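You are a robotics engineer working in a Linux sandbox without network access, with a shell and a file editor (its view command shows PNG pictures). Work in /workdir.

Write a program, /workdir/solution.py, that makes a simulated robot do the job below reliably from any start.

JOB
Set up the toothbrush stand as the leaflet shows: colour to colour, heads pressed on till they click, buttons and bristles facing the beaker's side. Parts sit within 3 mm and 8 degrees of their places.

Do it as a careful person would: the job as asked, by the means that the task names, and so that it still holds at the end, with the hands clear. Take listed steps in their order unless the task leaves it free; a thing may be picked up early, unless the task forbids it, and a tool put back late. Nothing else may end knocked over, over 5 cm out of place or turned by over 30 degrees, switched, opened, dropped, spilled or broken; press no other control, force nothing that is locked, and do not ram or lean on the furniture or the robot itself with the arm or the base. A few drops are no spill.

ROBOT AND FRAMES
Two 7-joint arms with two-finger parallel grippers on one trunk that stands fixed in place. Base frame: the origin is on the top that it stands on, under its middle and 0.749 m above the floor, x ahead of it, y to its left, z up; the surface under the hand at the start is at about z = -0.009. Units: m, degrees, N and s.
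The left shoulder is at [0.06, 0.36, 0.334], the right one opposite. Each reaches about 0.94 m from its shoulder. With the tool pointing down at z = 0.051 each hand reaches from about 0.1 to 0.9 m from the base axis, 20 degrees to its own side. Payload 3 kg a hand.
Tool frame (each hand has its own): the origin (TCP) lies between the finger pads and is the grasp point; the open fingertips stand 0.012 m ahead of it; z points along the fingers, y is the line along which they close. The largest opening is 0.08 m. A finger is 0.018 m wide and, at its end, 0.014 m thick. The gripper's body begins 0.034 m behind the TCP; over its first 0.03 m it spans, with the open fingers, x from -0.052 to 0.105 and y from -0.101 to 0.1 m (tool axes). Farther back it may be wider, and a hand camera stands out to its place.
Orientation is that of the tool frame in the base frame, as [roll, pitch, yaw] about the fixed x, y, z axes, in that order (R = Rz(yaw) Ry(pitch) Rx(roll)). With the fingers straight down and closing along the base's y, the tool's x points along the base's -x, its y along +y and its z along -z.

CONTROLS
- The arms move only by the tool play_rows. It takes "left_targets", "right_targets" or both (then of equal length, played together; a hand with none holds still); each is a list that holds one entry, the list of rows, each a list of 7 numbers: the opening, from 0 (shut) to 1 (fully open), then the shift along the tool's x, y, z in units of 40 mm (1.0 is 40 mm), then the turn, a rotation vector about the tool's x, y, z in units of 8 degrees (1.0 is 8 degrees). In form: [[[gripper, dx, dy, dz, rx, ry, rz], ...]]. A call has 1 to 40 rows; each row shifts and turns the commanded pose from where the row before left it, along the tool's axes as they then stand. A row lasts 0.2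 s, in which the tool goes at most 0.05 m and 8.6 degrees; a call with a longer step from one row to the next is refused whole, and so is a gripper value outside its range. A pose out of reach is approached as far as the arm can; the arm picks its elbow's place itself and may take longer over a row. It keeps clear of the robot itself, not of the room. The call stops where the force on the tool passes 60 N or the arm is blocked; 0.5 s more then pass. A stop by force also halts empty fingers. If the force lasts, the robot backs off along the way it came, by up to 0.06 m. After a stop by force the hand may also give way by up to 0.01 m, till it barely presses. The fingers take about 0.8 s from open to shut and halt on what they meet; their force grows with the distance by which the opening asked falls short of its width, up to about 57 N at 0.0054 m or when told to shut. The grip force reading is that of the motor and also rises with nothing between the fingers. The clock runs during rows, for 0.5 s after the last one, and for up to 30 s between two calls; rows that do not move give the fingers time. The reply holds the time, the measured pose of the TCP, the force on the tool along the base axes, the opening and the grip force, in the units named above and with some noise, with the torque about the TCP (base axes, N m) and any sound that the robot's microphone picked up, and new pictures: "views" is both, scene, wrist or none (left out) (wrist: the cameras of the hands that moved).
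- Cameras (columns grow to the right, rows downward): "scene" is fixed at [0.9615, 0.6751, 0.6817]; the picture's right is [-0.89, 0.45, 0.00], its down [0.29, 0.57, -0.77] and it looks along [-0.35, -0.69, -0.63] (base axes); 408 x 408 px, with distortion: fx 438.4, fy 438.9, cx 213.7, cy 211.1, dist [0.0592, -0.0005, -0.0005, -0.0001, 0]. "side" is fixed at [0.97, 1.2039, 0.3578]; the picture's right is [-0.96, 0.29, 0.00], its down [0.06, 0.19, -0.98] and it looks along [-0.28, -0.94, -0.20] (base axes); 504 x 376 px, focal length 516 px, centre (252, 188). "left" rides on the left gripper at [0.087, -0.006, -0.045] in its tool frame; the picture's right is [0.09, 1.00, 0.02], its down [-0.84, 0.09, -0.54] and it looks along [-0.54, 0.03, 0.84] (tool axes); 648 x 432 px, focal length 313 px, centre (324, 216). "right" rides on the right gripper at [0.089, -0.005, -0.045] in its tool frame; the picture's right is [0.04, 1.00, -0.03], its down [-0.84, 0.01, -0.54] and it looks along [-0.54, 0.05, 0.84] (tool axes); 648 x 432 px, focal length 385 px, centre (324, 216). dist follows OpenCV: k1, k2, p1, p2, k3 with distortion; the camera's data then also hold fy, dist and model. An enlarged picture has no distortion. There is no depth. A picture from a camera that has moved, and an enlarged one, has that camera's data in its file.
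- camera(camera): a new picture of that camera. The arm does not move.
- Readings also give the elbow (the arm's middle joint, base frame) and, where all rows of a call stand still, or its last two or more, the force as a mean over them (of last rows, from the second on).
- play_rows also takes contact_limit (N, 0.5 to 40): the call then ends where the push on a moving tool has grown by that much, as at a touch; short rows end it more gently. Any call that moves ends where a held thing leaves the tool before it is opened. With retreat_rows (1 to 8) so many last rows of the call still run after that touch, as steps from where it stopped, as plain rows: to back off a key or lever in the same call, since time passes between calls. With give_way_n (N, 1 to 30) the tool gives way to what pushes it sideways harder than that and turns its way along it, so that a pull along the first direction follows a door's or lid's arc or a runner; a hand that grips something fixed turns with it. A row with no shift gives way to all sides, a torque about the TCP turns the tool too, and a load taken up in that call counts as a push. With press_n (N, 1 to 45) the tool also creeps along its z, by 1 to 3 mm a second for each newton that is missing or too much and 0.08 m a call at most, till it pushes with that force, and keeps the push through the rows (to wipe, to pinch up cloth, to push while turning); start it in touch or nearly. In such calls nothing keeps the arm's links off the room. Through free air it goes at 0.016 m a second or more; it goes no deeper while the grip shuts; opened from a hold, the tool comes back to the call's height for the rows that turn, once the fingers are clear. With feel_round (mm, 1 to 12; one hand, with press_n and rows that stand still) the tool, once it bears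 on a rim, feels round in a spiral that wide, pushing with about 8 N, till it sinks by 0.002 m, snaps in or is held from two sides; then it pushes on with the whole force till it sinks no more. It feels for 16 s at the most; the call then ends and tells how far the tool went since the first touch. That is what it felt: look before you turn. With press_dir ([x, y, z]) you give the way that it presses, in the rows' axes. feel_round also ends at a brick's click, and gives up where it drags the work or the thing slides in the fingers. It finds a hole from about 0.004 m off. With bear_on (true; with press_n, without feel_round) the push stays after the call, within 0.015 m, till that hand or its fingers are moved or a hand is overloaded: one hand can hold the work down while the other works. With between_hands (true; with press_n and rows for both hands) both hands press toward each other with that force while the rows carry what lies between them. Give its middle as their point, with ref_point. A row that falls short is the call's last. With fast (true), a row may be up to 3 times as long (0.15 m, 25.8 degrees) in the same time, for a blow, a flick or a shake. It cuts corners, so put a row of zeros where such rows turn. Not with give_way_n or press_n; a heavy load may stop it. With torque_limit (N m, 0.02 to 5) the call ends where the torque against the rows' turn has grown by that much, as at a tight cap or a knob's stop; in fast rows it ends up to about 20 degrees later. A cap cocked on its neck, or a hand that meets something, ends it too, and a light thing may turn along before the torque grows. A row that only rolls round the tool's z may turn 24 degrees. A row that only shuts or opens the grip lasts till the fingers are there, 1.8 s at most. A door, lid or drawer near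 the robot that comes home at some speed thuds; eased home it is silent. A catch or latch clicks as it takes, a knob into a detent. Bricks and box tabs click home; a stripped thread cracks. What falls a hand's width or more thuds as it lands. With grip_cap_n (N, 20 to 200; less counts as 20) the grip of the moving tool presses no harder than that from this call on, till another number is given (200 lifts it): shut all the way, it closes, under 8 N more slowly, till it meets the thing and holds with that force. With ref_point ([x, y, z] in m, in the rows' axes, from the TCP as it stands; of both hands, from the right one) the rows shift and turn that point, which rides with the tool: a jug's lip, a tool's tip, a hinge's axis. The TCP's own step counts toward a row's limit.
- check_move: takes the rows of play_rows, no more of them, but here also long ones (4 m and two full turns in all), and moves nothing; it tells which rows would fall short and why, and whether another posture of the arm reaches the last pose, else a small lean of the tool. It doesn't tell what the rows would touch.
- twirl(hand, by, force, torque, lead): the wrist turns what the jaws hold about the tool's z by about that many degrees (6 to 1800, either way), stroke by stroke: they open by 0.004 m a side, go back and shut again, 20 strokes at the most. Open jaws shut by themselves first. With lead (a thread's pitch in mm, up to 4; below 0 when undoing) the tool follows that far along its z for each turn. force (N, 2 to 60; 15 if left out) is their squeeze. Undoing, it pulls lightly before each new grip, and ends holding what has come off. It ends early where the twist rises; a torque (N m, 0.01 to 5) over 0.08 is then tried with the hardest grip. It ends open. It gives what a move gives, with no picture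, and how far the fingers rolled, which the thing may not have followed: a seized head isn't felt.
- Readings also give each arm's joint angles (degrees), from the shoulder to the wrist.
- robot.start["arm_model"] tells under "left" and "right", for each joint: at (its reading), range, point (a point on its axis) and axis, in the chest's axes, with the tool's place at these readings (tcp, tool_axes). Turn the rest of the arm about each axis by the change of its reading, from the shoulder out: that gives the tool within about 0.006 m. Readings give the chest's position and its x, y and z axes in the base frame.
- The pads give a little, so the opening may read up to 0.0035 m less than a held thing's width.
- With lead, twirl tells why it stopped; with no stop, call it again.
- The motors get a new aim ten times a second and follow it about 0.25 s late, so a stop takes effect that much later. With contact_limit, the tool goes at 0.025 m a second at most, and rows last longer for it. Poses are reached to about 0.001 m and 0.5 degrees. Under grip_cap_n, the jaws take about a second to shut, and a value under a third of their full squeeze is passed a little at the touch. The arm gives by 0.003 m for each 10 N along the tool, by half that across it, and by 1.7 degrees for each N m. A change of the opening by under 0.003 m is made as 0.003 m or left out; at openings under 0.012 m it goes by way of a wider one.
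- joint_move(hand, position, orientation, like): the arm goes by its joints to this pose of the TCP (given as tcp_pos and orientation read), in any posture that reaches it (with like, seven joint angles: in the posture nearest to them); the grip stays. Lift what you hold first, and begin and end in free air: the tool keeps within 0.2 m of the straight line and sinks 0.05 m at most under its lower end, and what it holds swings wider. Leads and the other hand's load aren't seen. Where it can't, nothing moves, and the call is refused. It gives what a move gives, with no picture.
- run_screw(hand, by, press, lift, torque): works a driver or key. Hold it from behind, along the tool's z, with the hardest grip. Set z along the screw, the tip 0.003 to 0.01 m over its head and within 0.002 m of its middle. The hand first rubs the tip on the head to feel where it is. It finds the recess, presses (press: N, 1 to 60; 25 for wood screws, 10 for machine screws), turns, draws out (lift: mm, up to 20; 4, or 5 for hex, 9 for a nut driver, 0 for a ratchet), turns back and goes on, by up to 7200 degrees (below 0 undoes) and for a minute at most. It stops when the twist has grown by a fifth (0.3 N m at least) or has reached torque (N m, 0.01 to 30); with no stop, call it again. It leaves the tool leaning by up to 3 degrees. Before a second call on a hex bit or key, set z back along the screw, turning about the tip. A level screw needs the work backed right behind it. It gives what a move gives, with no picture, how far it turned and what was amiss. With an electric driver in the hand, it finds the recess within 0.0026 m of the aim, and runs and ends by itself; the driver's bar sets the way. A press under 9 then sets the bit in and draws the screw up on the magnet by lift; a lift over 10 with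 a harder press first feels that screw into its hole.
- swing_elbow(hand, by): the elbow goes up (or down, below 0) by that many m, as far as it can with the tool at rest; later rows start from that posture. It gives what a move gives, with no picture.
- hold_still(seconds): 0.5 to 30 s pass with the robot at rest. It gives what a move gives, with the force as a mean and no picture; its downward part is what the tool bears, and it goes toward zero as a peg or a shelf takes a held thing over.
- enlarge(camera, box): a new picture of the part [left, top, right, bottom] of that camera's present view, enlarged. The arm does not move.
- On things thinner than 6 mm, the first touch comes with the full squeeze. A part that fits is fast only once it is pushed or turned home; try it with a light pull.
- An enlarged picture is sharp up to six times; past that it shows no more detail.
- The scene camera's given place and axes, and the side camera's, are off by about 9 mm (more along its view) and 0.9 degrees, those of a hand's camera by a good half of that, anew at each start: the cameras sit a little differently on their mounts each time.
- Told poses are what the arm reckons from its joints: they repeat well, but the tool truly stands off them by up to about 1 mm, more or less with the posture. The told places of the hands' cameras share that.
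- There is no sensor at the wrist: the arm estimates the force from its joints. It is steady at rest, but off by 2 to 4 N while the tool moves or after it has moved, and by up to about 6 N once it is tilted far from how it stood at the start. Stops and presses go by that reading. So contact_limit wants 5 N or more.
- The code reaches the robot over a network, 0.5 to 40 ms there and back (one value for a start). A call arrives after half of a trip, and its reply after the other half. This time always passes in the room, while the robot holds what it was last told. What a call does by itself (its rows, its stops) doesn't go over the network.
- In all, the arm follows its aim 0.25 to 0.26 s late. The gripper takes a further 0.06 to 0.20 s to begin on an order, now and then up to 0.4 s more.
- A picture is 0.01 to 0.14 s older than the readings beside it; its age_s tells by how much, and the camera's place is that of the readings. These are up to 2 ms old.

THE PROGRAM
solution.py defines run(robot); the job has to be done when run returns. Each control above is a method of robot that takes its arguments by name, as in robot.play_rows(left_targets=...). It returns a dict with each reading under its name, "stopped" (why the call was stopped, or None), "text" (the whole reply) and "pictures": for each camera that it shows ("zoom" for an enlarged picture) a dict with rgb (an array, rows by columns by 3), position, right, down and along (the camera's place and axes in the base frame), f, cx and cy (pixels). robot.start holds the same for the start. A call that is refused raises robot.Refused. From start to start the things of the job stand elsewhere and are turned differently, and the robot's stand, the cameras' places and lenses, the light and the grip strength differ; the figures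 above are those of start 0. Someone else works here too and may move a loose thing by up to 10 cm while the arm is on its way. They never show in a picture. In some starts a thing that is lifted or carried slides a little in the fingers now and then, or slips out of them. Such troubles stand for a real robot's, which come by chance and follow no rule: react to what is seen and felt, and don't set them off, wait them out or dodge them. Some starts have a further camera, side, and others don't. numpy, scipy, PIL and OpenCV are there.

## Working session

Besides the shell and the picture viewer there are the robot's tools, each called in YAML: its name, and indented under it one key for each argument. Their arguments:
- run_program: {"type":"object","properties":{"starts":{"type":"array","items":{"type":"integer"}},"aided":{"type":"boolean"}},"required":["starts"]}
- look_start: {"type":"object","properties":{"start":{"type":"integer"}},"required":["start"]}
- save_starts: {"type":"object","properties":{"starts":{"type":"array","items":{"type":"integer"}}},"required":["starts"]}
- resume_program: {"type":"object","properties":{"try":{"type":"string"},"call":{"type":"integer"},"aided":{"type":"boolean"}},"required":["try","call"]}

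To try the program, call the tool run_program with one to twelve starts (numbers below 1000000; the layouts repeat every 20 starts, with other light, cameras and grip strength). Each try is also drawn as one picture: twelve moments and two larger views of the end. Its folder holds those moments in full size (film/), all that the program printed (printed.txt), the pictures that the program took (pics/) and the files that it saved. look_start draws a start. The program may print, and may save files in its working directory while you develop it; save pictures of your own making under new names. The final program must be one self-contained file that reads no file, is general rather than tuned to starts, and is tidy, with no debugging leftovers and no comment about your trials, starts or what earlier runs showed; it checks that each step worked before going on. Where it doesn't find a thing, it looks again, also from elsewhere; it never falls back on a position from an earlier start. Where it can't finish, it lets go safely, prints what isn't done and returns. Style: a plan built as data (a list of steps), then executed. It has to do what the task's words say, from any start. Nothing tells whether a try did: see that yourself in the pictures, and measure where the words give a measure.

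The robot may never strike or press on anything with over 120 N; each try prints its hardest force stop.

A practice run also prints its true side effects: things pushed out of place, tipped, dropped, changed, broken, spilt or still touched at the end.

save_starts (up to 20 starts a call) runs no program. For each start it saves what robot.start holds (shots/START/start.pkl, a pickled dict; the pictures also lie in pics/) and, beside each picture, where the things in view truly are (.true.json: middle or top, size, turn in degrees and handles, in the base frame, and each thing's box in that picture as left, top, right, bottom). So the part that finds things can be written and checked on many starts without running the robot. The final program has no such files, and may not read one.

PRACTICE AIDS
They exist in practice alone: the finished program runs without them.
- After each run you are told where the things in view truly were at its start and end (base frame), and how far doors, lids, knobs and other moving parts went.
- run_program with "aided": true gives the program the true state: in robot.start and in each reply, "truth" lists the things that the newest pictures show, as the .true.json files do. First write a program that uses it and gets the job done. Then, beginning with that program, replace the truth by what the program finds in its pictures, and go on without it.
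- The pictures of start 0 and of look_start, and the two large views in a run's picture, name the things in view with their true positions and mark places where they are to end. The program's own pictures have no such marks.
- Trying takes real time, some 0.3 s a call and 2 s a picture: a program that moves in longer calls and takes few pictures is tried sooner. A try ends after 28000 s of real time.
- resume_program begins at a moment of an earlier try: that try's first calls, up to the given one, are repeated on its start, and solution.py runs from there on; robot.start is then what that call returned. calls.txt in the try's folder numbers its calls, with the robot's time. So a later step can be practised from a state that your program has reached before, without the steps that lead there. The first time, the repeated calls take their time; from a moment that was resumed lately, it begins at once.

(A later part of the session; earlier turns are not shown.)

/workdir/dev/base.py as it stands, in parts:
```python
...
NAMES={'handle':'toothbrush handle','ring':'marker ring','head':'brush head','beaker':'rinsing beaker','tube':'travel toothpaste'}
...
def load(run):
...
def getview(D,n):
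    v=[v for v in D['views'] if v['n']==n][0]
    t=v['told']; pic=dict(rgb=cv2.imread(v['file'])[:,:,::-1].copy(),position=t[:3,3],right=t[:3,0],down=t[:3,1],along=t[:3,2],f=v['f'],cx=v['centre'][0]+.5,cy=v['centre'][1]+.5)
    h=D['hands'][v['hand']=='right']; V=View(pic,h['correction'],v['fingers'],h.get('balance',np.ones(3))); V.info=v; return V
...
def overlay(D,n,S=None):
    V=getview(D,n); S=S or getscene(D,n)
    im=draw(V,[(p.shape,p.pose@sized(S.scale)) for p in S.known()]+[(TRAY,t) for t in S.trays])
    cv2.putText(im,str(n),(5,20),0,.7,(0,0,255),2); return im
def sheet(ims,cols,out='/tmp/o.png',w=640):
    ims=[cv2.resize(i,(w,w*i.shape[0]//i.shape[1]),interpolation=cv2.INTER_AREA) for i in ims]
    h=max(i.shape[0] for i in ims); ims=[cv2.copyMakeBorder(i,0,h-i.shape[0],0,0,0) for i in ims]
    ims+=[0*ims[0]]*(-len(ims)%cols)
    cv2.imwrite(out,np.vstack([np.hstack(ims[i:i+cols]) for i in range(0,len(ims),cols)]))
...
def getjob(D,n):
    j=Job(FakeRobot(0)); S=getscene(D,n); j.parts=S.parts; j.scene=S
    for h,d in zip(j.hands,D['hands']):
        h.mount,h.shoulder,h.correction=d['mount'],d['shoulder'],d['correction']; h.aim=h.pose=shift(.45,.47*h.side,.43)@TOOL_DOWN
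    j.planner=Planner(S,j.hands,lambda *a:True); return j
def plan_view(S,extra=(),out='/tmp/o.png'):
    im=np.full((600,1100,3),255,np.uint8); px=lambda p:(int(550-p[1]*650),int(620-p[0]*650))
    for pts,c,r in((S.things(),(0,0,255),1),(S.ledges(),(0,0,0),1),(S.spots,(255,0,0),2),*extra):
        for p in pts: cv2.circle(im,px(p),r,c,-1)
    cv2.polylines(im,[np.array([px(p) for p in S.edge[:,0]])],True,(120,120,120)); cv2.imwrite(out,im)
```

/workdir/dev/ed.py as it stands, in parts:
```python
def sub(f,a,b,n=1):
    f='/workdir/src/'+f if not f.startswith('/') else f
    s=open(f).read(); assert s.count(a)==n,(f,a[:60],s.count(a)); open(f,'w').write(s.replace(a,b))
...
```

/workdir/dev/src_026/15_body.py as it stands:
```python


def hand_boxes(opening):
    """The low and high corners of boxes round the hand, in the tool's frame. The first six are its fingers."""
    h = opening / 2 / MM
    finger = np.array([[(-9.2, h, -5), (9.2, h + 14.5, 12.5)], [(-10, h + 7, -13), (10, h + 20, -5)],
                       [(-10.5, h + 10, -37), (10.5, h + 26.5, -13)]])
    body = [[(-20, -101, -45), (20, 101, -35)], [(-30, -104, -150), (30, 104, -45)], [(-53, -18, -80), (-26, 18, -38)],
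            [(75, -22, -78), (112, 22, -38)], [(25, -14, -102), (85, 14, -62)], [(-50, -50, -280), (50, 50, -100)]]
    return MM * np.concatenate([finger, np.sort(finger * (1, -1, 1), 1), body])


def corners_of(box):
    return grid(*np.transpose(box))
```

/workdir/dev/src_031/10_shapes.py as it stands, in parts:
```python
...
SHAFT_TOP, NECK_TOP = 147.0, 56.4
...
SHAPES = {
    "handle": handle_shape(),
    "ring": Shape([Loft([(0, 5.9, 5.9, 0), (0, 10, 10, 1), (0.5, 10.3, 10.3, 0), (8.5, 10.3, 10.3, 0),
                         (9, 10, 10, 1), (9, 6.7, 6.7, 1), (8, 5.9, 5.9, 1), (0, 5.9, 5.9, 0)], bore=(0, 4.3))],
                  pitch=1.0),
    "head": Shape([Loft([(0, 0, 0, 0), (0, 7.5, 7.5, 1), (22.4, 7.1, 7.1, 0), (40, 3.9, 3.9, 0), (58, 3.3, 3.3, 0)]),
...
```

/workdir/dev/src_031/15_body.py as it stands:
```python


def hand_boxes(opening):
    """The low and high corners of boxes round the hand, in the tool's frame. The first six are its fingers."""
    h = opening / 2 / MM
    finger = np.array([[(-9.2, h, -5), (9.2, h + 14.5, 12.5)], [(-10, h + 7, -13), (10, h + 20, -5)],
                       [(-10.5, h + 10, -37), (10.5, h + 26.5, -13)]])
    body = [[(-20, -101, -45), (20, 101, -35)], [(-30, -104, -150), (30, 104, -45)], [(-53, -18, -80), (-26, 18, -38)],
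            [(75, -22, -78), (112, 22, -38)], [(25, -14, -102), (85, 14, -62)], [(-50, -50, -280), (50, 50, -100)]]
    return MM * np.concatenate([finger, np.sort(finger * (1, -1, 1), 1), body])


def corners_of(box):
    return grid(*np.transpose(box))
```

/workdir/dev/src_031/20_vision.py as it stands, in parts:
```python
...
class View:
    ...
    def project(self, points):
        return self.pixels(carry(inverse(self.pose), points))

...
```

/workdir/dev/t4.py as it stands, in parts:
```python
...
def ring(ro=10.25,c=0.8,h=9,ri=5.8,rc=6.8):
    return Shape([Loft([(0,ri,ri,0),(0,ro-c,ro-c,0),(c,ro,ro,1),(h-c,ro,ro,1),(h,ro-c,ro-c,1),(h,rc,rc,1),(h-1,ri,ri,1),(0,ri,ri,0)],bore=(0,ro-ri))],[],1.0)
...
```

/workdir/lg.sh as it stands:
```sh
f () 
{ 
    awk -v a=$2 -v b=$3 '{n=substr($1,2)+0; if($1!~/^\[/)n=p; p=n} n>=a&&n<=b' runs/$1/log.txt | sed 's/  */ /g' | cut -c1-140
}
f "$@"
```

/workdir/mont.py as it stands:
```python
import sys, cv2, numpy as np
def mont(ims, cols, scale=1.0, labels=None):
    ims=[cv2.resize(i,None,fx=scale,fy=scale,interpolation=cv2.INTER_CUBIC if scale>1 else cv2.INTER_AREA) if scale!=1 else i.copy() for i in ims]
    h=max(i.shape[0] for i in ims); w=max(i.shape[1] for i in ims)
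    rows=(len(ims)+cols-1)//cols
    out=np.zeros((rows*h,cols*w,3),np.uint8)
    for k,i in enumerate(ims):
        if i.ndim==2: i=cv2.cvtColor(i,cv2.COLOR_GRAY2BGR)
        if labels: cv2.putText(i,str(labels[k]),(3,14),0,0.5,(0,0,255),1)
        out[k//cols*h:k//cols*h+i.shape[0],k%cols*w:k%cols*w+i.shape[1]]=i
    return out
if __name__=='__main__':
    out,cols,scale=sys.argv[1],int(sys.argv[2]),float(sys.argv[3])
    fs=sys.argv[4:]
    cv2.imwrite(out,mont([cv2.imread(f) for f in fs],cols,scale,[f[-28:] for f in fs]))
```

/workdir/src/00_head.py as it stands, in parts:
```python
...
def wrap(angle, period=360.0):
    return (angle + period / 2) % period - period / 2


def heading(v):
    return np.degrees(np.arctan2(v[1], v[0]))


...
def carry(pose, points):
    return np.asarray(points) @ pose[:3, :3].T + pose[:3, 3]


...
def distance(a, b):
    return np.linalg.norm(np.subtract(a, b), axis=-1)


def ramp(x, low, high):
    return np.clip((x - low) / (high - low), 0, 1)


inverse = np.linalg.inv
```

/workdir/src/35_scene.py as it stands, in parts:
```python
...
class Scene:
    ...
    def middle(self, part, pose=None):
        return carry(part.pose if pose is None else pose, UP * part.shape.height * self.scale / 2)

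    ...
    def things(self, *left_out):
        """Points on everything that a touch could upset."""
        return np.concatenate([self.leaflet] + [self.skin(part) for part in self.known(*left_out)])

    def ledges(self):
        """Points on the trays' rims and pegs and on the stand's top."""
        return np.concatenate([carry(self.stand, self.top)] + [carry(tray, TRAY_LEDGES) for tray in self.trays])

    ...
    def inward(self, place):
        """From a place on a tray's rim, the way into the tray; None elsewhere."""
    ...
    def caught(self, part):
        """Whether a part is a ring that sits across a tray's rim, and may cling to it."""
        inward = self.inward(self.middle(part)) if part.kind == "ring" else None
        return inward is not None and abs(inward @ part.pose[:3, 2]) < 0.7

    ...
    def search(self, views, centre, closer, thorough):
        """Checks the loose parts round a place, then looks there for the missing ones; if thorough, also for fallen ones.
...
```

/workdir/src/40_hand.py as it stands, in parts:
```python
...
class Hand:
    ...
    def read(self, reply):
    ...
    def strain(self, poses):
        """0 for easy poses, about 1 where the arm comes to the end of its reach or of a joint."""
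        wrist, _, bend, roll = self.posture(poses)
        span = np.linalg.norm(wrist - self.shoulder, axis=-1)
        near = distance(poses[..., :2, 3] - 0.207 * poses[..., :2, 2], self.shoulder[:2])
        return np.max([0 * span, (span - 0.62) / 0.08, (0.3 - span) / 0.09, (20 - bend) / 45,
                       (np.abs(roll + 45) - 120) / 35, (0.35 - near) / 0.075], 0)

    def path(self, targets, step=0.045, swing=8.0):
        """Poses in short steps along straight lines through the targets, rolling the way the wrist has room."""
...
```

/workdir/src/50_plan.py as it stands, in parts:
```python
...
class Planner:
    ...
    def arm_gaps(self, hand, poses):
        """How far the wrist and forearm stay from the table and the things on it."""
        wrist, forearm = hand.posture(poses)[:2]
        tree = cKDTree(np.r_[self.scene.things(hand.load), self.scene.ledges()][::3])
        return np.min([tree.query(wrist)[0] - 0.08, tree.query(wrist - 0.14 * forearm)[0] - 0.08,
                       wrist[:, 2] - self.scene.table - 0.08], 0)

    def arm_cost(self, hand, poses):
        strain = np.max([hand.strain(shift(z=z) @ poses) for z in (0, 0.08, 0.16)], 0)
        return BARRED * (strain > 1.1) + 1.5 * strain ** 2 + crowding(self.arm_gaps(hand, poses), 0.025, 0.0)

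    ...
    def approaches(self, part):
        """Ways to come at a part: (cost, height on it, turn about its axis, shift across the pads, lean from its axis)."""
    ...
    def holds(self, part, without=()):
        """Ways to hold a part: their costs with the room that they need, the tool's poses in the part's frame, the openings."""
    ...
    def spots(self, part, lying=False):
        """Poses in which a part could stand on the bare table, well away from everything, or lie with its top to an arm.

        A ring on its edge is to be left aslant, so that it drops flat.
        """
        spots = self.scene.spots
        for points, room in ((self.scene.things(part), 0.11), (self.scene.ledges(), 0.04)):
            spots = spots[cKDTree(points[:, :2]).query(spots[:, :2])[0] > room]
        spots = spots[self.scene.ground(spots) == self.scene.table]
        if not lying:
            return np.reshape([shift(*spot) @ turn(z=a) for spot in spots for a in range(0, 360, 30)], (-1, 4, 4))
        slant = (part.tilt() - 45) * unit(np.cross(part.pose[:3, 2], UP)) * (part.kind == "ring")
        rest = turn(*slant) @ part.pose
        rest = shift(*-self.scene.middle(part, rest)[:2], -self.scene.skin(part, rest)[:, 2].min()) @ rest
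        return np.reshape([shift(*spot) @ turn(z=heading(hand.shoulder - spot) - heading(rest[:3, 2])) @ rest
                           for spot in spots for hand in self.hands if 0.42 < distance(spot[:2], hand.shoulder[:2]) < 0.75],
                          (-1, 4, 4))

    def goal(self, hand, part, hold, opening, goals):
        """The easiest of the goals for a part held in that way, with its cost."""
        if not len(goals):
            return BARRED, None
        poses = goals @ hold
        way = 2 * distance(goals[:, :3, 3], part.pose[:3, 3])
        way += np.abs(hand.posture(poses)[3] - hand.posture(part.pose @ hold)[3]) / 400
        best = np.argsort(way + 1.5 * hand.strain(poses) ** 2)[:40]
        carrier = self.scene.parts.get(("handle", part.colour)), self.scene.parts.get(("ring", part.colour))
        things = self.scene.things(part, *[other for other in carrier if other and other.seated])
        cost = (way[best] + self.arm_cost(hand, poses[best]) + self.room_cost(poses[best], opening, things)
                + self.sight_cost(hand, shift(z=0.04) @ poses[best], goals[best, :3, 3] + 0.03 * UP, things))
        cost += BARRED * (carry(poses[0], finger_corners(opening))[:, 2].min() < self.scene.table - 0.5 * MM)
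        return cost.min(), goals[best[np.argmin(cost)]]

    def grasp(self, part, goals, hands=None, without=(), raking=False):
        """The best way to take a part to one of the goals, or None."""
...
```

View /tmp/o.png

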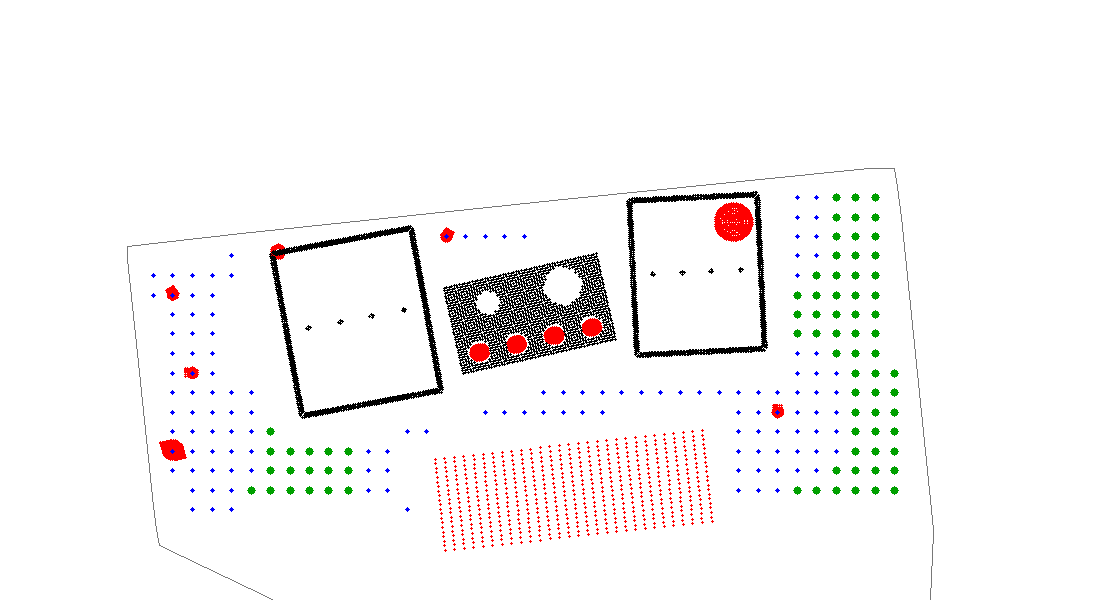

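```bash
cd /workdir && bash lg.sh 041_start233 335 452 | grep -v "^\S* \S* *ring (.*) 0\.\|tray" | head -70
```

```text
[338 p73] look tube 0.86 0.26 [-0.8 -0.2 0.3] [0.1 0.2 0.3]
[338 p73] STEP fit ring orange 2.5 524.9 255.0
[338 p73] sits ring (orange) [ 217.3 385.7 -122.5] 0.0 0.0
[339 p73] setting aside ring (orange) False
[342 p74] look ring (orange) 0.94 1.36 [ 0.8 0.5 -0.8] [ 1.9 0.4 -0. ]
[343 p74] pick ring (orange) left 4.1 [566.7 418.5 16.4] lean 0 turn 115 open 27.8
[347 p74] gripped 19.1 of 20.8 0.0 
[351 p74] levered [567.2 417.4 14.9] [-0.9 -0.8 12.5] [-0.5, 0.97, -0.14] 0.0198
[354 p74] trial False 0.0025712482875773005 0.0198
[361 p75] TRUTH moved marker ring [0.566, 0.418, 0.005] 10.0 -> [0.563, 0.415, 0.008] 9.0 3
[370 p78] ring (orange) 1.22 0.82 [563.8 416.2 3.4] 1.0
[371 p79] closer 0.83 [563.7 416.2 4.6] 1.0
[371 p79] STEP fit ring orange 3.0 605.4 255.0
[371 p79] sits ring (orange) [ 215. 383.9 -121. ] 0.0 0.0
[372 p79] setting aside ring (orange) False
[375 p80] look ring (orange) 0.94 1.34 [-0.5 0.5 -0.3] [ 4.6 0.7 -0. ]
[376 p80] pick ring (orange) left 4.0 [563.6 416. 18.2] lean 0 turn 116 open 27.8
[380 p80] gripped 19.4 of 20.8 0.0 
[384 p80] levered [563.1 415.4 16.1] [-1.2 2.3 10.5] [-0.27, -0.07, -0.15] 0.0194
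[387 p80] trial False 0.0030712482875773026 0.0194
[394 p81] TRUTH moved marker ring [0.563, 0.415, 0.008] 9.0 -> [0.561, 0.414, 0.01] 9.0 13
[403 p84] ring (orange) 1.13 0.67 [561.4 415.1 -2.2] 1.0
[404 p85] closer 0.56 [562.8 415.3 -1.5] 0.99
[404 p85] ring (orange) 1.02 0.57 [558.6 409.6 11.3] 0.13
[405 p86] closer 0.34 [562. 414.6 11. ] 0.1
[406 p87] closer 0.34 [563.9 419.4 9.5] 0.17
[407 p88] closer 0.32 [560.9 414.6 7.4] -0.3
[419 p92] follow stand 0.97 [ 0. 0.7 -0. ] [ 0. -0. -0.1]
[419 p92] ring (orange) 1.12 0.75 [561.9 414.1 4.6] 1.0
[420 p93] closer 0.92 [560.8 414.8 6.6] 0.97
[420 p93] STEP fit ring orange 3.5 712.1 255.0
[420 p93] sits ring (orange) [ 211.8 382.5 -119.1] 0.0 0.0
[421 p93] setting aside ring (orange) False
[424 p94] look ring (orange) 0.97 1.34 [ 0.4 1.2 -0.2] [13.6 1.6 -0. ]
[425 p94] pick ring (orange) left 3.8 [561.8 413.9 20.2] lean 0 turn 107 open 27.9
[429 p94] gripped 19.8 of 20.9 0.0 
[433 p94] levered [561.2 412.6 16.6] [-2.2 -0.5 11.7] [-0.12, 0.04, -0.05] 0.0194
[436 p94] trial False 0.00257124828757729 0.0191
[443 p95] TRUTH moved marker ring [0.561, 0.414, 0.01] 9.0 -> [0.573, 0.404, 0.006] 138.0 90
[452 p98] follow stand 0.93 [ 0.7 1.1 -0. ] [ 0. -0. -0.]
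```

```bash
cd /workdir && grep -n "teal" runs/041_start235/log.txt | sed 's/  */ /g' | cut -c1-130 | head -50
```

```text
13:[64 p18] handle (teal) 1.09 0.81 [ 379.9 -294.6 3.3] 1.0
26:[64 p18] head (teal) 0.45 0.28 [ 378.9 -160.7 2.4] 1.0
27:[64 p18] head (teal) 0.45 0.02 [ 383.5 -114.6 5.9] 1.0
28:[64 p18] head (teal) 0.44 0.23 [375.3 -94.5 1.4] 1.0
29:[64 p18] head (teal) 0.43 0.21 [ 395.1 -179.8 5.1] 1.0
37:[78 p22] head (teal) 0.92 0.80 [500.4 199.4 4.3] 1.0
45:[82 p26] ring (teal) 1.04 0.80 [544.3 356.5 -0.5] 1.0
53:[86 p30] STEP fit handle teal 0 119.7 100.0
54:[86 p30] sits handle (teal) [ -30.6 -142.6 -4.9] -131.2 0.0
56:[92 p31] look handle (teal) 0.88 0.92 [ 0.3 -0.3 0.4] [-0.2 -0.1 -1.4]
57:[93 p31] pick handle (teal) right 1.2 [ 381.3 -295.2 127.8] lean 0 turn -90 open 28.8
64:[105 p33] look handle (teal) 0.90 1.03 [ 0.3 -0.8 -0.2] [-0.3 0. 0.4]
65:[105 p33] sits handle (teal) [ 0.3 -0.5 -0.4] 0.6 0.3
108:[162 p44] sits handle (teal) [-1.8 -1.9 -1.5] -0.8 0.2
109:[162 p44] inspect handle (teal) 0.85 0.71 2 True
110:[162 p44] sits handle (teal) [-1.8 -1.9 -1.5] -0.8 0.2
123:[162 p44] STEP fit ring teal 0 127.1 235.9
124:[162 p44] sits ring (teal) [ 156.9 502.9 -131.8] 0.0 0.0
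126:[169 p45] look ring (teal) 0.98 1.35 [-0.4 0.3 0.1] [ 0.3 -0.5 0. ]
127:[170 p45] pick ring (teal) left 1.2 [543.6 356.9 13.6] lean 0 turn 47 open 28.4
132:[182 p47] look ring (teal) 0.99 1.05 [-0. 0.2 -0. ] [ 0.2 -0.3 -0.1]
133:[182 p47] sits ring (teal) [ 0.9 -0.3 0.4] 0.0 0.4
156:[222 p53] setting aside head (teal) False
157:[225 p54] look head (teal) 0.87 1.10 [0.2 0.5 0.6] [-0.1 -0. -0.6]
158:[226 p54] pick head (teal) left 0.4 [500.7 199.6 55.4] lean 0 turn 75 open 31.8
161:[240 p56] look head (teal) 0.86 1.07 [-0.2 0.5 0.2] [-0.3 -0. 0.4]
296:[495 p110] STEP fit head teal 0 844.1 818.9
297:[507 p111] look head (teal) 0.87 0.82 [ 0.3 -0.6 -0.9] [-0. 0.2 -1. ]
298:[508 p111] pick head (teal) right 0.7 [559.5 9.3 51.7] lean 0 turn -120 open 32.7
306:[522 p113] look head (teal) 0.77 0.92 [ 0.1 0.1 -0.5] [ 0.4 -0.3 -13.9]
307:[522 p113] sits head (teal) [ 0.6 0.8 -0.5] -13.8 0.5
308:[522 p113] SETBACK the head (teal) does not sit right
309:[522 p113] STEP fit head teal 1 849.7 878.8
310:[526 p114] look head (teal) 0.83 0.20 [-0.1 -0.5 1.1] [ 0.8 -0. -0.4]
311:[527 p114] pick head (teal) right 0.0 [ 406.5 -151.6 193.5] lean 0 turn 180 open 21.2
314:[535 p115] look head (teal) 0.84 0.37 [-0.4 -0.2 0.5] [ 0.2 -0.3 0.3]
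315:[535 p115] sits head (teal) [ 0.1 -0.6 0.5] -7.5 0.3
316:[535 p115] SETBACK the head (teal) does not sit right
317:[535 p115] STEP fit head teal 2 849.7 895.5
318:[539 p116] look head (teal) 0.78 0.80 [ 0.2 0.1 -0.4] [-0.3 -0.1 -0.3]
319:[540 p116] pick head (teal) right 0.0 [ 406.4 -151.5 193. ] lean 0 turn -120 open 32.7
322:[548 p117] look head (teal) 0.73 0.88 [ 0.4 -0.4 -0.2] [-0.2 -0.2 -0.7]
323:[548 p117] sits head (teal) [ 0.3 -0.2 -0.2] -8.5 0.3
324:[548 p117] SETBACK the head (teal) does not sit right
325:[548 p117] STEP fit head teal 3 849.7 911.4
326:[552 p118] look head (teal) 0.73 0.95 [-0.1 -0.1 -0.1] [ 0. -0. 0.5]
327:[553 p118] pick head (teal) right 0.0 [ 406.4 -151.3 192.6] lean 0 turn -105 open 31.8
330:[561 p119] look head (teal) 0.69 0.98 [-0.2 -0.2 0.3] [-0.4 -0.1 0. ]
331:[561 p119] sits head (teal) [-0.1 -0.4 0.3] -7.5 0.4
332:[561 p119] SETBACK the head (teal) does not sit right
```

```bash
cd /workdir && bash lg.sh 041_start235 495 535; cat > /tmp/a.py <<'E'
exec(open('dev/base.py').read())
D=load('041_start235')
for n in (111,112,113,114,115):
    v=[v for v in D['views'] if v['n']==n][0]; p=v['parts'][('head','teal')][0]
    print(n,heading(v['stand'][:3,1]),[(t['name'][-6:],t['yaw'],t['tilt']) for t in v['truth'] if t['name'] in NAMES.values() and distance(t['centre'][:2],p[:2,3])<.012], heading(p[:3,1]))
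sheet([overlay(D,n) for n in (111,112,113,115)],2)
E
python3 /tmp/a.py
```

```text
[495 p110] look ring (purple) 0.94 0.92 [-0.4 -0.3 -0. ] [-0. 0.4 -0. ]
[495 p110] sits ring (purple) [-0.4 0.4 0.1] 0.0 0.4
[495 p110] STEP fit head teal 0 844.1 818.9
[507 p111] look head (teal) 0.87 0.82 [ 0.3 -0.6 -0.9] [-0. 0.2 -1. ]
[508 p111] pick head (teal) right 0.7 [559.5 9.3 51.7] lean 0 turn -120 open 32.7
[511 p111] gripped 6.8 of 8.2 0.0 
[515 p112] TRUTH in hand [ 0.1 -0.4 1.4] yaw -14 tilt 1
[515 p112] in hand 0.71 [-1.8 0.2 2.1] [ 0.4 1.7 -0. ] w 6.8
[515 p112] handle 0.83 [ 0.6 0.5 -0.2]
[517 p112] lowered [ 0.5 0.3 11.8] [ 1. 1.7 -0.9]
[518 p112] heard snap
[518 p112] pressed 18.5 True [1.9 1.3 0.2]
[522 p113] look head (teal) 0.77 0.92 [ 0.1 0.1 -0.5] [ 0.4 -0.3 -13.9]
[522 p113] sits head (teal) [ 0.6 0.8 -0.5] -13.8 0.5
[522 p113] SETBACK the head (teal) does not sit right
[522 p113] STEP fit head teal 1 849.7 878.8
[526 p114] look head (teal) 0.83 0.20 [-0.1 -0.5 1.1] [ 0.8 -0. -0.4]
[527 p114] pick head (teal) right 0.0 [ 406.5 -151.6 193.5] lean 0 turn 180 open 21.2
[530 p114] gripped 7.1 of 8.2 0.0 
[531 p114] pressed -0.5 True [ 0.4 -0.7 0.6]
[535 p115] look head (teal) 0.84 0.37 [-0.4 -0.2 0.5] [ 0.2 -0.3 0.3]
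[535 p115] sits head (teal) [ 0.1 -0.6 0.5] -7.5 0.3
[535 p115] SETBACK the head (teal) does not sit right
[535 p115] STEP fit head teal 2 849.7 895.5
111 92.12018177383857 [('h head', 29.0, 0)] 29.537574401521486
112 92.12018177383857 [('handle', 91.0, 0), ('r ring', 25.0, 0), ('h head', 78.0, 1)] 92.1878618019327
113 92.12018177383857 [('handle', 91.0, 0), ('r ring', 27.0, 0), ('h head', 78.0, 1)] 92.29416187090278
114 92.12018177383857 [('handle', 91.0, 0), ('r ring', 27.0, 0), ('h head', 78.0, 1)] 78.35139413213956
115 92.12018177383857 [('handle', 98.0, 0), ('r ring', 33.0, 0), ('h head', 85.0, 0)] 84.39634440699226
```

View /tmp/o.png

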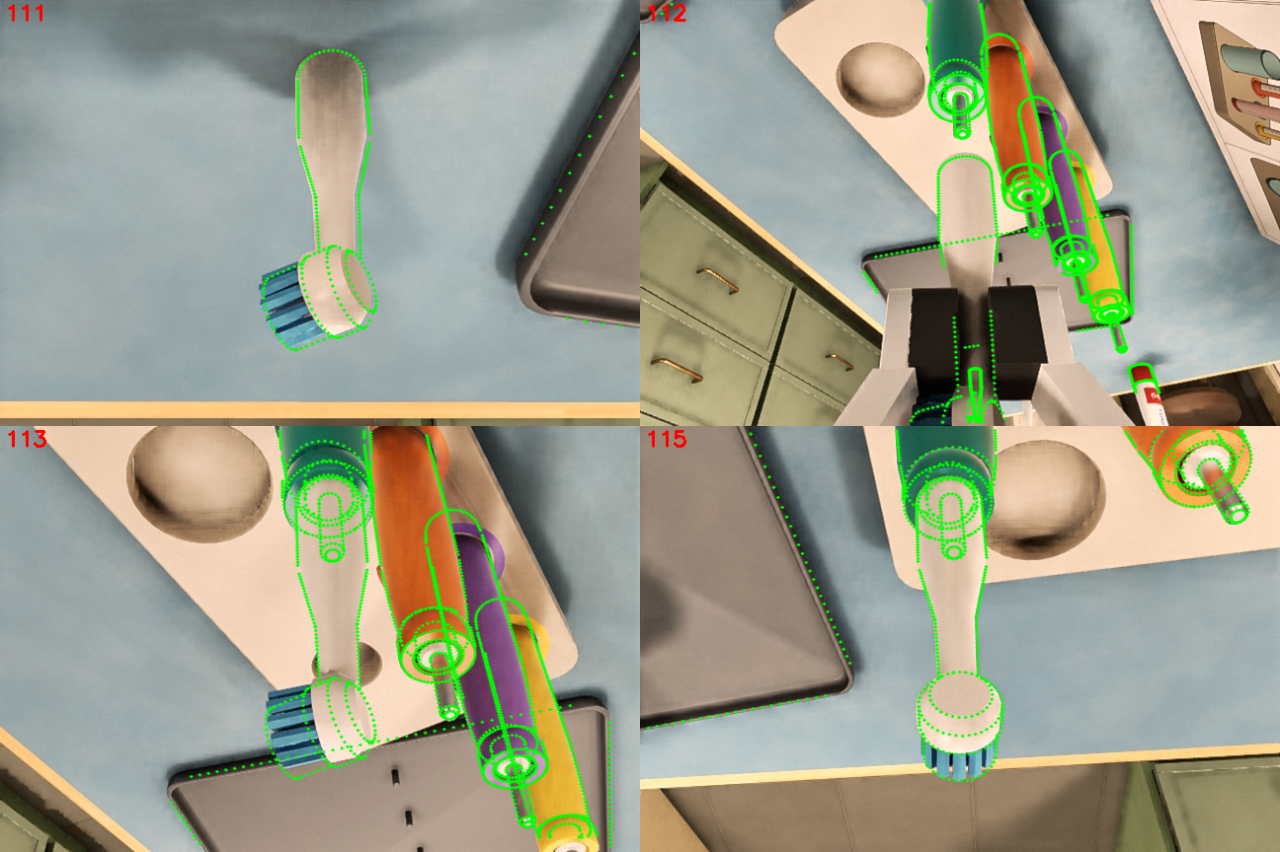

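```bash
cd /workdir && cat > /tmp/a.py <<'E'
exec(open('dev/base.py').read())
from collections import defaultdict
R=defaultdict(list)
for f in sorted(glob.glob('runs/0*/data.pkl')):
    try: D=pickle.load(open(f,'rb'))
    except Exception: continue
    if not D.get('scene'): continue
    prev=None
    for v in D['views']:
        if v.get('load') and v['load'][0]=='head' and v['truth'] and not (prev and prev.get('load')):
            p=v['pose']@v['held']
            if p[2,2]<.98 or v['held'][2,2]>-.98: prev=v; continue
            ts=[t for t in v['truth'] if t['name']=='brush head' and distance(t['centre'][:2],p[:2,3])<.012]
            if ts:
                hold=inverse(v['held']); a=round(heading(hold[:3,0])/15)*15
                R[abs(a)].append((round(wrap(ts[0]['yaw']-heading(p[:3,1]))*(1 if a>0 else -1)),round(v['held'][0,3]*1e3),round(D['scene']['scale']*1e3,2),f[5:8]))
        prev=v
for a in sorted(R):
    e=np.array([r[0] for r in R[a]]); print(a,len(e),'rms %.1f'%np.sqrt((e**2).mean()),[r for r in R[a] if abs(r[0])>3])
E
python3 /tmp/a.py; grep -n "def hand_boxes" -A14 src/15_body.py; grep -n "head" src/10_shapes.py
```

```text
0 7 rms 2.3 [(-6, 0, np.float64(1.01), '026')]
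15 29 rms 1.6 [(-8, 0, np.float64(1.05), '015')]
30 6 rms 0.7 []
45 10 rms 0.3 []
60 11 rms 0.6 []
75 17 rms 2.7 [(4, 0, np.float64(1.05), '031'), (9, 0, np.float64(1.05), '037')]
90 15 rms 1.0 []
105 12 rms 1.2 []
120 7 rms 5.3 [(14, 0, np.float64(1.05), '041')]
135 7 rms 0.8 []
150 3 rms 1.0 []
165 12 rms 0.7 []
180 38 rms 1.0 [(-4, 0, np.float64(1.02), '041')]
3:def hand_boxes(opening):
4-    """The low and high corners of boxes round the hand, in the tool's frame. The first six are its fingers."""
5-    h = opening / 2 / MM
6-    finger = np.array([[(-9.2, h, -5), (9.2, h + 14.5, 12.5)], [(-10, h + 7, -13), (10, h + 20, -5)],
7-                       [(-10.5, h + 10, -37), (10.5, h + 26.5, -13)]])
8-    body = [[(-20, -101, -45), (20, 101, -35)], [(-30, -104, -150), (30, 104, -45)], [(-53, -18, -80), (-26, 18, -38)],
9-            [(75, -22, -78), (112, 22, -38)], [(25, -14, -102), (85, 14, -62)], [(-50, -50, -280), (50, 50, -100)]]
10-    return MM * np.concatenate([finger, np.sort(finger * (1, -1, 1), 1), body])
11-
12-
13-def corners_of(box):
14-    return grid(*np.transpose(box))
38:        points, ahead = [], []
50:            ahead.append(self.point(i, t[row] + 0.01, angle))
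56:            ahead.append(self.point(*sides[0], angle + 0.01))
57:        points, ahead = (carry(self.place, np.concatenate(v)) for v in (points, ahead))
58:        return points, unit(ahead - points)
133:STATIONS = {"ring": 118.0, "head": 127.3}
169:    "head": Shape([Loft([(0, 0, 0, 0), (0, 7.5, 7.5, 1), (22.4, 7.1, 7.1, 0), (40, 3.9, 3.9, 0), (58, 3.3, 3.3, 0)]),
185:    "head": [("bristle", 0.9, grid([7], [-3, 3], [62, 66])), ("bristle", -0.4, [(-2, 0, 64), (0, 0, 40)]),
194:LYING = {"handle": 12.1, "ring": 10.3, "head": 7.4, "beaker": 27.0, "tube": 14.7}
```

```bash
cd /workdir && cat > /tmp/a.py <<'E'
exec(open('dev/base.py').read())
R=[]
for f in sorted(glob.glob('runs/0*/data.pkl')):
    try: D=pickle.load(open(f,'rb'))
    except Exception: continue
    if not D.get('scene'): continue
    V=D['views']
    for prev,v,nx in zip(V,V[1:],V[2:]):
        if v.get('load') and v['load'][0]=='head' and v['truth'] and not prev.get('load'):
            p=v['pose']@v['held']; s=D['scene']['scale']
            if p[2,2]<.98 or v['held'][2,2]>-.98: continue
            ts=[t for t in v['truth'] if t['name']=='brush head' and distance(t['centre'][:2],p[:2,3])<.012]
            if ts:
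                hold=inverse(v['held']); a=round(heading(hold[:3,0])/15)*15
                # true height of the head's middle under the TCP, less the nominal
                dz=(v['pose'][2,3]-ts[0]['centre'][2])-(NECK_TOP*s-.007-SHAPES['head'].height*s/2)
                ln=[l for l in open(f[:-8]+'log.txt') if ' p%d] in hand'%v['n'] in l] if os.path.exists(f[:-8]+'log.txt') else []
                R.append((round(wrap(ts[0]['yaw']-heading(p[:3,1]))),a,round(dz*1e3,1),round(s*1e3,2),f[5:-9],' '.join(ln[0].split()[4:]) if ln else ''))
for r in R:
    if abs(r[0])>2 or r[2]>1.4: print(*r)
print(np.percentile([r[2] for r in R],[5,25,50,75,95]))
E
python3 /tmp/a.py; sed -n 169,173p src/10_shapes.py; grep -n NECK_TOP src/10*
```

```text
-8 15 2.5 1.05 015_start116 0.74 [-0.7 -0.2 2. ] [-1.2 1.1 -0.9] w 6.5
0 45 2.0 0.95 015_start117 0.83 [-0. -0.1 1.1] [-0.1 0.2 0.4] w 6.5
1 90 2.4 1.01 026_start123 1.00 [0.3 0. 2.1] [-1.1 0.5 -0. ] w 6.8
6 0 1.3 1.01 026_start123 0.94 [0.3 0.2 0.4] [-0.2 -0.4 0. ] w 6.8
3 180 1.6 1.01 026_start123 0.86 [-0.5 -0.1 1.8] [-0.2 0.5 -0. ] w 6.8
-2 105 2.5 1.04 026_start124 0.99 [-2.5 0. 2.7] [-2. 2.7 -0.1] w 7.0
1 -135 2.2 0.99 026_start125 0.91 [-0.9 -1. 1.9] [ 0.5 -1. 0. ] w 6.5
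0 45 2.2 0.99 026_start127 0.98 [ 0.3 -0.5 2.5] [-1.8 5.2 -0.1] w 7.0
-4 -75 0.7 1.05 031_start171 0.80 [0.3 0.3 1.3] [ 0.8 -0.1 0. ] w 6.8
9 75 1.6 1.05 037_start175 0.90 [ 0.1 -0.5 0.8] [-1. 1.5 0. ] w 6.7
3 75 0.7 1.02 041_start233 0.79 [-1.3 0.1 2. ] [ 0.3 0.8 -0. ] w 6.8
-3 105 1.1 1.02 041_start233 0.81 [0.1 0.3 0.1] [ 0. 1. -0.] w 6.8
-4 180 0.3 1.02 041_start233 0.81 [-0. 0.2 0.8] [-0.3 0.3 -0. ] w 6.8
-3 90 0.7 1.02 041_start233 0.81 [-0.1 0.1 0.3] [0. 1.1 0. ] w 6.8
-14 -120 1.0 1.05 041_start235 0.71 [-1.8 0.2 2.1] [ 0.4 1.7 -0. ] w 6.8
3 75 0.5 1.05 041_start235 0.82 [ 0.4 -0.1 -0.4] [0.1 0.1 0. ] w 6.5
[-1.3  -0.6  -0.1   0.5   1.33]
    "head": Shape([Loft([(0, 0, 0, 0), (0, 7.5, 7.5, 1), (22.4, 7.1, 7.1, 0), (40, 3.9, 3.9, 0), (58, 3.3, 3.3, 0)]),
                   Loft([(-3.5, 0, 0, 0), (-3.5, 5, 5, 1), (-1.3, 6.8, 6.8, 1), (3.2, 6.8, 6.8, 1),
                         (3.2, 6.2, 6.2, 0), (10.6, 6.2, 6.2, 1), (10.6, 0, 0, 0)], shift(z=63.2) @ turn(y=90))],
                  pitch=1.0),
    "beaker": Shape([Loft([(0, 0, 0, 0), (0, 25.8, 25.8, 1), (75, 28.1, 28.1, 1), (75, 25.4, 25.4, 1),
134:SHAFT_TOP, NECK_TOP = 147.0, 56.4
```

```bash
cd /workdir && cp -r src dev/src_041 && cat > /tmp/e.py <<'E'
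exec(open('/workdir/dev/ed.py').read())
sub('50_plan.py','((self.scene.things(part), 0.11), (self.scene.ledges(), 0.04))','((self.scene.things(part), 0.06), (self.scene.ledges(), 0.04))')
sub('50_plan.py','on the bare table, well away from everything, or','on the bare table, away from everything, or')
sub('50_plan.py','''        poses = goals @ hold
        way = 2 * distance(goals[:, :3, 3], part.pose[:3, 3])
''','''        poses = goals @ hold
        cramped = ramp(cKDTree(self.scene.things(part)[:, :2]).query(goals[:, :2, 3])[0], 0.11, 0.06)
        way = 2 * distance(goals[:, :3, 3], part.pose[:3, 3]) + 2 * (cramped - cramped.min())
''')
E
python3 /tmp/e.py; cat > /tmp/a.py <<'E'
exec(open('dev/base.py').read())
D=load('041_start213')
j=getjob(D,74); S=j.scene; P=j.planner
r=S.parts['ring','orange']
sp=P.spots(r); t=time.time(); g=P.grasp(r,sp); print(g.cost,time.time()-t,P.goal(g.hand,r,g.hold,g.opening,sp))
D=load('041_start233')
for v in D['views']:
    if 95<=v['n']<=125: print(v['n'], v['parts'][('ring','orange')][0] is not None,end='; ')
E
python3 /tmp/a.py; bash lg.sh 041_start233 444 480
```

```text
1.6139637386465226 0.15615081787109375 (np.float64(0.6112482390606703), array([[ 0.87, -0.5 ,  0.  ,  0.56],
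       [ 0.5 ,  0.87,  0.  ,  0.49],
       [ 0.  ,  0.  ,  1.  , -0.  ],
       [ 0.  ,  0.  ,  0.  ,  1.  ]]))
95 False; 96 False; 97 False; 98 False; 99 False; 100 False; 101 False; 102 False; 103 False; 104 False; 105 False; 106 False; 107 False; 108 False; 109 False; 110 False; 111 False; 112 False; 113 False; 114 False; 115 False; 116 False; 117 False; 118 False; 119 False; 120 False; 121 False; 122 False; 123 False; 124 False; 125 False; [449 p97] TRUTH moved brush head tray [0.453, 0.298, 0.003] 99.0 -> [0.439, 0.303, 0.003] 96.0 0
[452 p98] tray 0.88 [441.4 303.7 5.7]
[452 p98] tray 0.07 [745.4 300.7 5.7]
[452 p98] tray 0.16 [707.7 480.8 5.7]
[452 p98] follow stand 0.93 [ 0.7 1.1 -0. ] [ 0. -0. -0.]
[452 p98] ring (orange) 0.95 0.61 [570.8 402.1 1.5] 0.98
[453 p99] closer 0.00 [567.7 401.6 0.7] 0.97
[453 p99] ring (orange) 0.48 0.00 [399.5 144.2 -2.4] 1.0
[453 p99] ring (orange) 0.39 0.00 [561.4 417.4 -5.1] 1.0
[453 p99] ring (orange) 0.38 0.13 [637.1 265.3 -1.8] 1.0
[453 p99] ring (orange) 0.95 0.87 [569.4 401.6 6. ] 0.02
[454 p100] closer 0.77 [569.5 402. 7.8] -0.02
[454 p100] STEP fit ring orange 4.0 796.2 255.0
[454 p100] sits ring (orange) [ 225. 374.1 -118.9] 0.0 88.7
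[454 p100] SETBACK there is no way to take the ring (orange)
 TRUTH off by 357: marker ring [0.573, 0.404, 0.006] 138.0 90
[454 p100] STEP fit ring orange 5.0 796.2 255.0
[466 p104] tray 0.87 [439.7 302.8 5.7]
[466 p104] tray 0.13 [748.6 260.4 5.7]
[466 p104] tray 0.16 [720. 455.9 5.7]
[466 p104] follow stand 0.83 [ 0.6 1.3 -0. ] [-0. -0. -0.1]
[466 p104] ring (orange) 0.97 0.55 [570.5 404. 1.1] 0.98
[467 p105] closer 0.32 [569.9 402.4 0.3] 0.99
[467 p105] ring (orange) 0.46 0.16 [652.3 138.8 -5.5] 0.99
[467 p105] ring (orange) 0.90 0.83 [569.3 401.4 5.6] 0.07
[468 p106] closer 0.89 [568.8 401.2 8.9] 0.01
[468 p106] sits ring (orange) [ 224.5 373.6 -118.8] 0.0 90.4
[468 p106] SETBACK there is no way to take the ring (orange)
[468 p106] STEP fit ring orange 6.0 817.9 255.0
[480 p110] tray 0.80 [441.1 304.4 5.7]
[480 p110] tray 0.18 [746. 272.6 5.7]
[480 p110] ring (orange) 0.94 0.55 [571.1 403.6 2.1] 0.97
```

```bash
cd /workdir && cat > /tmp/a.py <<'E'
exec(open('dev/base.py').read())
D=load('041_start233')
j=getjob(D,106); S=j.scene; P=j.planner
V=[getview(D,n) for n in (101,102,103,104)]; it=iter((105,106,106,106))
S.search(V,np.array([.57,.4,0]),lambda *a:getview(D,next(it)),True)
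r=S.parts['ring','orange']; print(r.pose,S.caught(r),S.inward(S.middle(r)),S.middle(r))
c,h,o=P.holds(r); print(c); print([a[2:] for a in P.approaches(r)])
for lying in (0,1):
    sp=P.spots(r,lying); g=P.grasp(r,sp); print(len(sp),g and (g.cost,P.goal(g.hand,r,g.hold,g.opening,sp)))
for i in np.argsort(c)[:10]:
    hand=j.hands[0]; pose=(r.pose@h[i])[None]
    print(i,'%.1f'%c[i],P.arm_cost(hand,pose),hand.strain(pose),P.arm_gaps(hand,pose),P.goal(hand,r,h[i],o[i],sp)[0])
plan_view(S,[(sp[:,:3,3],(0,160,0),4)]); sheet([cv2.imread('/tmp/o.png'),overlay(D,106,S)],2)
E
python3 /tmp/a.py
```

```text
[[ 0.03 -0.75 -0.66  0.58]
 [-0.02  0.66 -0.75  0.41]
 [ 1.    0.04  0.    0.01]
 [ 0.    0.    0.    1.  ]] False None [0.57 0.4  0.01]
[421.75 422.52 138.56 139.33 400.73 301.11 235.01 135.39 343.13 246.23 237.3  140.41 245.45 243.32 245.45 243.32 250.47 250.05 250.47 250.05 250.46 245.9  253.02 248.46]
[(np.float64(2.168514476042185), 0, 45), (np.float64(182.1685144760422), 0, -45), (np.float64(2.168514476042185), 0, 55), (np.float64(182.1685144760422), 0, -55), (np.float64(2.168514476042185), 0, 65), (np.float64(182.1685144760422), 0, -65), (np.float64(2.168514476042185), 0, 75), (np.float64(182.1685144760422), 0, -75), (np.float64(2.168514476042185), 0, 90), (np.float64(182.1685144760422), 0, -90), (np.float64(2.168514476042185), 0, 115), (np.float64(182.1685144760422), 0, -115)]
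1380 None
57 None
7 135.4 [102.] [1.16] [0.04] 2.1121382961820774
2 138.6 [104.63] [1.42] [0.01] 2.1129153904423355
3 139.3 [104.63] [1.42] [0.01] 2.1129153904423355
11 140.4 [0.02] [0.11] [0.1] 2.378811986864027
6 235.0 [102.] [1.16] [0.04] 2.1121382961820774
10 237.3 [0.02] [0.11] [0.1] 2.378811986864027
15 243.3 [0.06] [0.21] [0.1] 228.20209615487326
13 243.3 [0.76] [0.71] [0.1] 102.19203446661543
12 245.5 [0.76] [0.71] [0.1] 102.19203446661543
14 245.5 [0.06] [0.21] [0.1] 228.20209615487326
```

View /tmp/o.png

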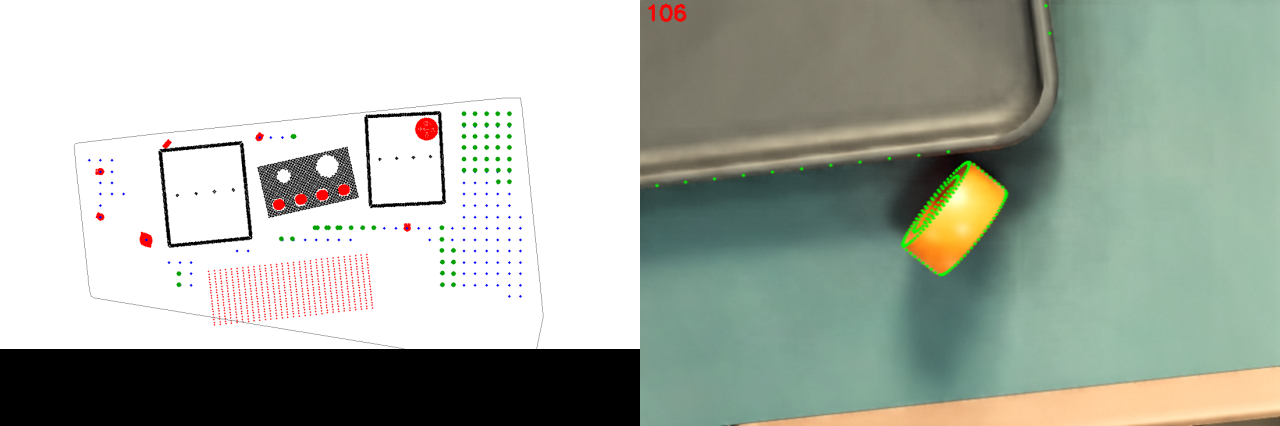

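```bash
cd /workdir && sed -n 125,168p src/10_shapes.py; cat > /tmp/a.py <<'E'
import glob,json,collections
C=collections.Counter()
for f in glob.glob('shots/*/pics/*scene.true.json')+glob.glob('shots/*/*scene.true.json'):
    T=json.load(open(f)); T=T if isinstance(T,list) else T.get('things',T)
    for t in T:
        if t['name']=='marker ring': C[t.get('tilt')]+=1
print(C)
E
python3 /tmp/a.py; grep -h "ring" runs/041_start215/log.txt | grep TRUTH | cut -c1-140; grep -h "TRUTH moved marker ring" runs/*/log.txt | awk '$NF>45' | cut -c1-140
```

```text
# The stand's frame lies in the middle of its top face, with x toward the beaker's side.
STAND_HALF = (68.0, 120.0)
STAND_HEIGHT = 28.0
STAND_TINT = (1.05, 1.0, 0.88)
SOCKETS = [(-40.0, y) for y in (-87.0, -29.0, 29.0, 87.0)]
WELLS = {"beaker": (30.0, -58.0, 27.6), "tube": (30.0, 58.0, 16.6)}
DEPTHS = {"handle": 19.8, "beaker": 11.3, "tube": 16.0}
STATIONS = {"ring": 118.0, "head": 127.3}
SHAFT_TOP, NECK_TOP = 147.0, 56.4
STAND = Shape([], [oval(x, y, 19.3, 21.3) for x, y in SOCKETS]
              + [oval(x, y, r, r) for x, y, r in WELLS.values()] + sides(*STAND_HALF, 16))

# A tray's frame lies in the middle of its rim, the leaflet's in the middle of its lower edge.
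TRAY_HALF = (125.0, 100.0)
TRAY_RIM, TRAY_FLOOR = 9.5 * MM, 3.7 * MM
TRAY = Shape([], sides(*TRAY_HALF, 20))
TRAY_LEDGES = np.concatenate([border(125 - d, 100 - d, z, 80, 0.97) for d, z in ((0, 0), (2.2, 2), (4.3, 0), (5, -3))]
                             + [circle(2.5, z, 4) + (4.5, y, 0) for y in (-67, -22, 22, 67) for z in (-2, 2, 6)])
LEAFLET = Shape([], [straight((0, -205, 0), (0, 205, 0))] + [straight((0, y, 0), (-260, y, 0)) for y in (-210, 210)])
LEAFLET_SLOPE = 65.0


def printed(loft, z, angle):
    z, angle = np.broadcast_arrays(np.asarray(z, float), np.radians(angle))
    a, b = (np.interp(z, loft.z, v) for v in (loft.a, loft.b))
    return (np.stack([a * np.cos(angle), b * np.sin(angle), z], -1),
            unit(np.stack([b * np.cos(angle), a * np.sin(angle), 0 * z], -1)))


def handle_shape():
    body = Loft([(0, 0, 0, 0), (0, 11.6, 13.2, 1), (6, 12.1, 13.8, 0), (62, 12.1, 13.8, 0), (85, 12, 13.6, 0),
                 (105, 10.8, 12.3, 0), (118, 9.3, 10.8, 1), (118, 5.5, 5.5, 1), (126, 5.5, 5.5, 1),
                 (127, 4.3, 4.3, 0), (127, 2.35, 2.35, 1), (146, 2.35, 2.35, 1), (147, 1.5, 1.5, 1), (147, 0, 0, 0)])
    panel = [printed(body, np.linspace(26.3, 98.2, 48), side) for side in (-34.8, 34.8)]
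    panel += [printed(body, z, np.linspace(-34.8, 34.8, 10)) for z in (26.3, 98.2)]
    return Shape([body], panel, 1.5)


SHAPES = {
    "handle": handle_shape(),
    "ring": Shape([Loft([(0, 5.9, 5.9, 0), (0, 10, 10, 1), (0.5, 10.3, 10.3, 0), (8.5, 10.3, 10.3, 0),
                         (9, 10, 10, 1), (9, 6.7, 6.7, 1), (8, 5.9, 5.9, 1), (0, 5.9, 5.9, 0)], bore=(0, 4.3))],
                  pitch=1.0),
Counter({0: 119})
[337 p70]       TRUTH moved marker ring [0.669, 0.217, 0.009] 113.0 -> [0.665, 0.219, 0.012] 113.0 0
[370 p76]       TRUTH moved marker ring [0.665, 0.219, 0.012] 113.0 -> [0.679, 0.226, 0.009] 72.0 90
[271 p64]       TRUTH moved marker ring [0.632, 0.23, 0.008] -48.0 -> [0.576, 0.303, 0.004] -142.0 180
[473 p154]       TRUTH moved marker ring [0.639, 0.104, 0.021] 95.0 -> [0.573, 0.208, 0.025] -64.0 93
[219 p52]       TRUTH moved marker ring [0.563, 0.159, 0.003] 21.0 -> [0.56, 0.129, 0.003] -23.0 180
[236 p55]       TRUTH moved marker ring [0.411, 0.294, 0.006] -122.0 -> [0.414, 0.267, 0.006] 138.0 180
[263 p58]       TRUTH moved marker ring [0.669, 0.217, 0.009] 113.0 -> [0.681, 0.225, 0.009] 49.0 90
[278 p58]       TRUTH moved marker ring [0.566, 0.418, 0.005] 10.0 -> [0.572, 0.415, 0.006] 110.0 90
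[370 p76]       TRUTH moved marker ring [0.665, 0.219, 0.012] 113.0 -> [0.679, 0.226, 0.009] 72.0 90
[443 p95]       TRUTH moved marker ring [0.561, 0.414, 0.01] 9.0 -> [0.573, 0.404, 0.006] 138.0 90
[370 p76]       TRUTH moved marker ring [0.666, 0.219, 0.012] 114.0 -> [0.664, 0.221, 0.019] 142.0 65
```

```bash
cd /workdir && cat > /tmp/a.py <<'E'
exec(open('dev/base.py').read())
import subprocess
fs=subprocess.run("grep -l 'TRUTH moved marker ring.* 180$' runs/*/log.txt",shell=True,capture_output=True,text=True).stdout.split()
ims=[]
for f in fs:
    run=f.split('/')[1]
    try: D=load(run)
    except Exception as e: print(run,e); continue
    best={}
    for v in D['views']:
        for t in v['truth'] or []:
            if t['name']=='marker ring' and t['tilt'] in(0,180) and t['centre'][2]<.03 and 'file' in v:
                c=carry(inverse(v['told']),t['centre']); s=v['f']/c[2]
                if s>best.get(t['tilt'],(0,))[0]: best[t['tilt']]=(s,v['n'],t['centre'])
    print(run,best)
    for k in (0,180):
        if k in best:
            V=getview(D,best[k][1]); p=V.project(np.array([best[k][2]]))[0]; r=best[k][0]*.02
            M=np.array([[200/r,0,200-200/r*p[0]],[0,200/r,200-200/r*p[1]]]); im=cv2.warpAffine(V.rgb[:,:,::-1].copy(),M,(400,400),flags=cv2.INTER_CUBIC); cv2.putText(im,run+' '+str(k),(5,20),0,.6,(0,0,255),2); ims.append(im)
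sheet(ims,4,w=320)
E
python3 /tmp/a.py
```

```text
015_start115 {0: (np.float64(14197.204109447672), 56, [0.536, 0.143, 0.008]), 180: (np.float64(43549.645193781274), 144, [0.576, 0.303, 0.004])}
026_start121 {0: (np.float64(16187.36299753877), 47, [0.592, 0.197, 0.003]), 180: (np.float64(9353.266707309756), 57, [0.56, 0.129, 0.003])}
026_start124 {0: (np.float64(92083.94708410275), 45, [0.411, 0.294, 0.006]), 180: (np.float64(8625.798240272503), 60, [0.414, 0.267, 0.006])}
```

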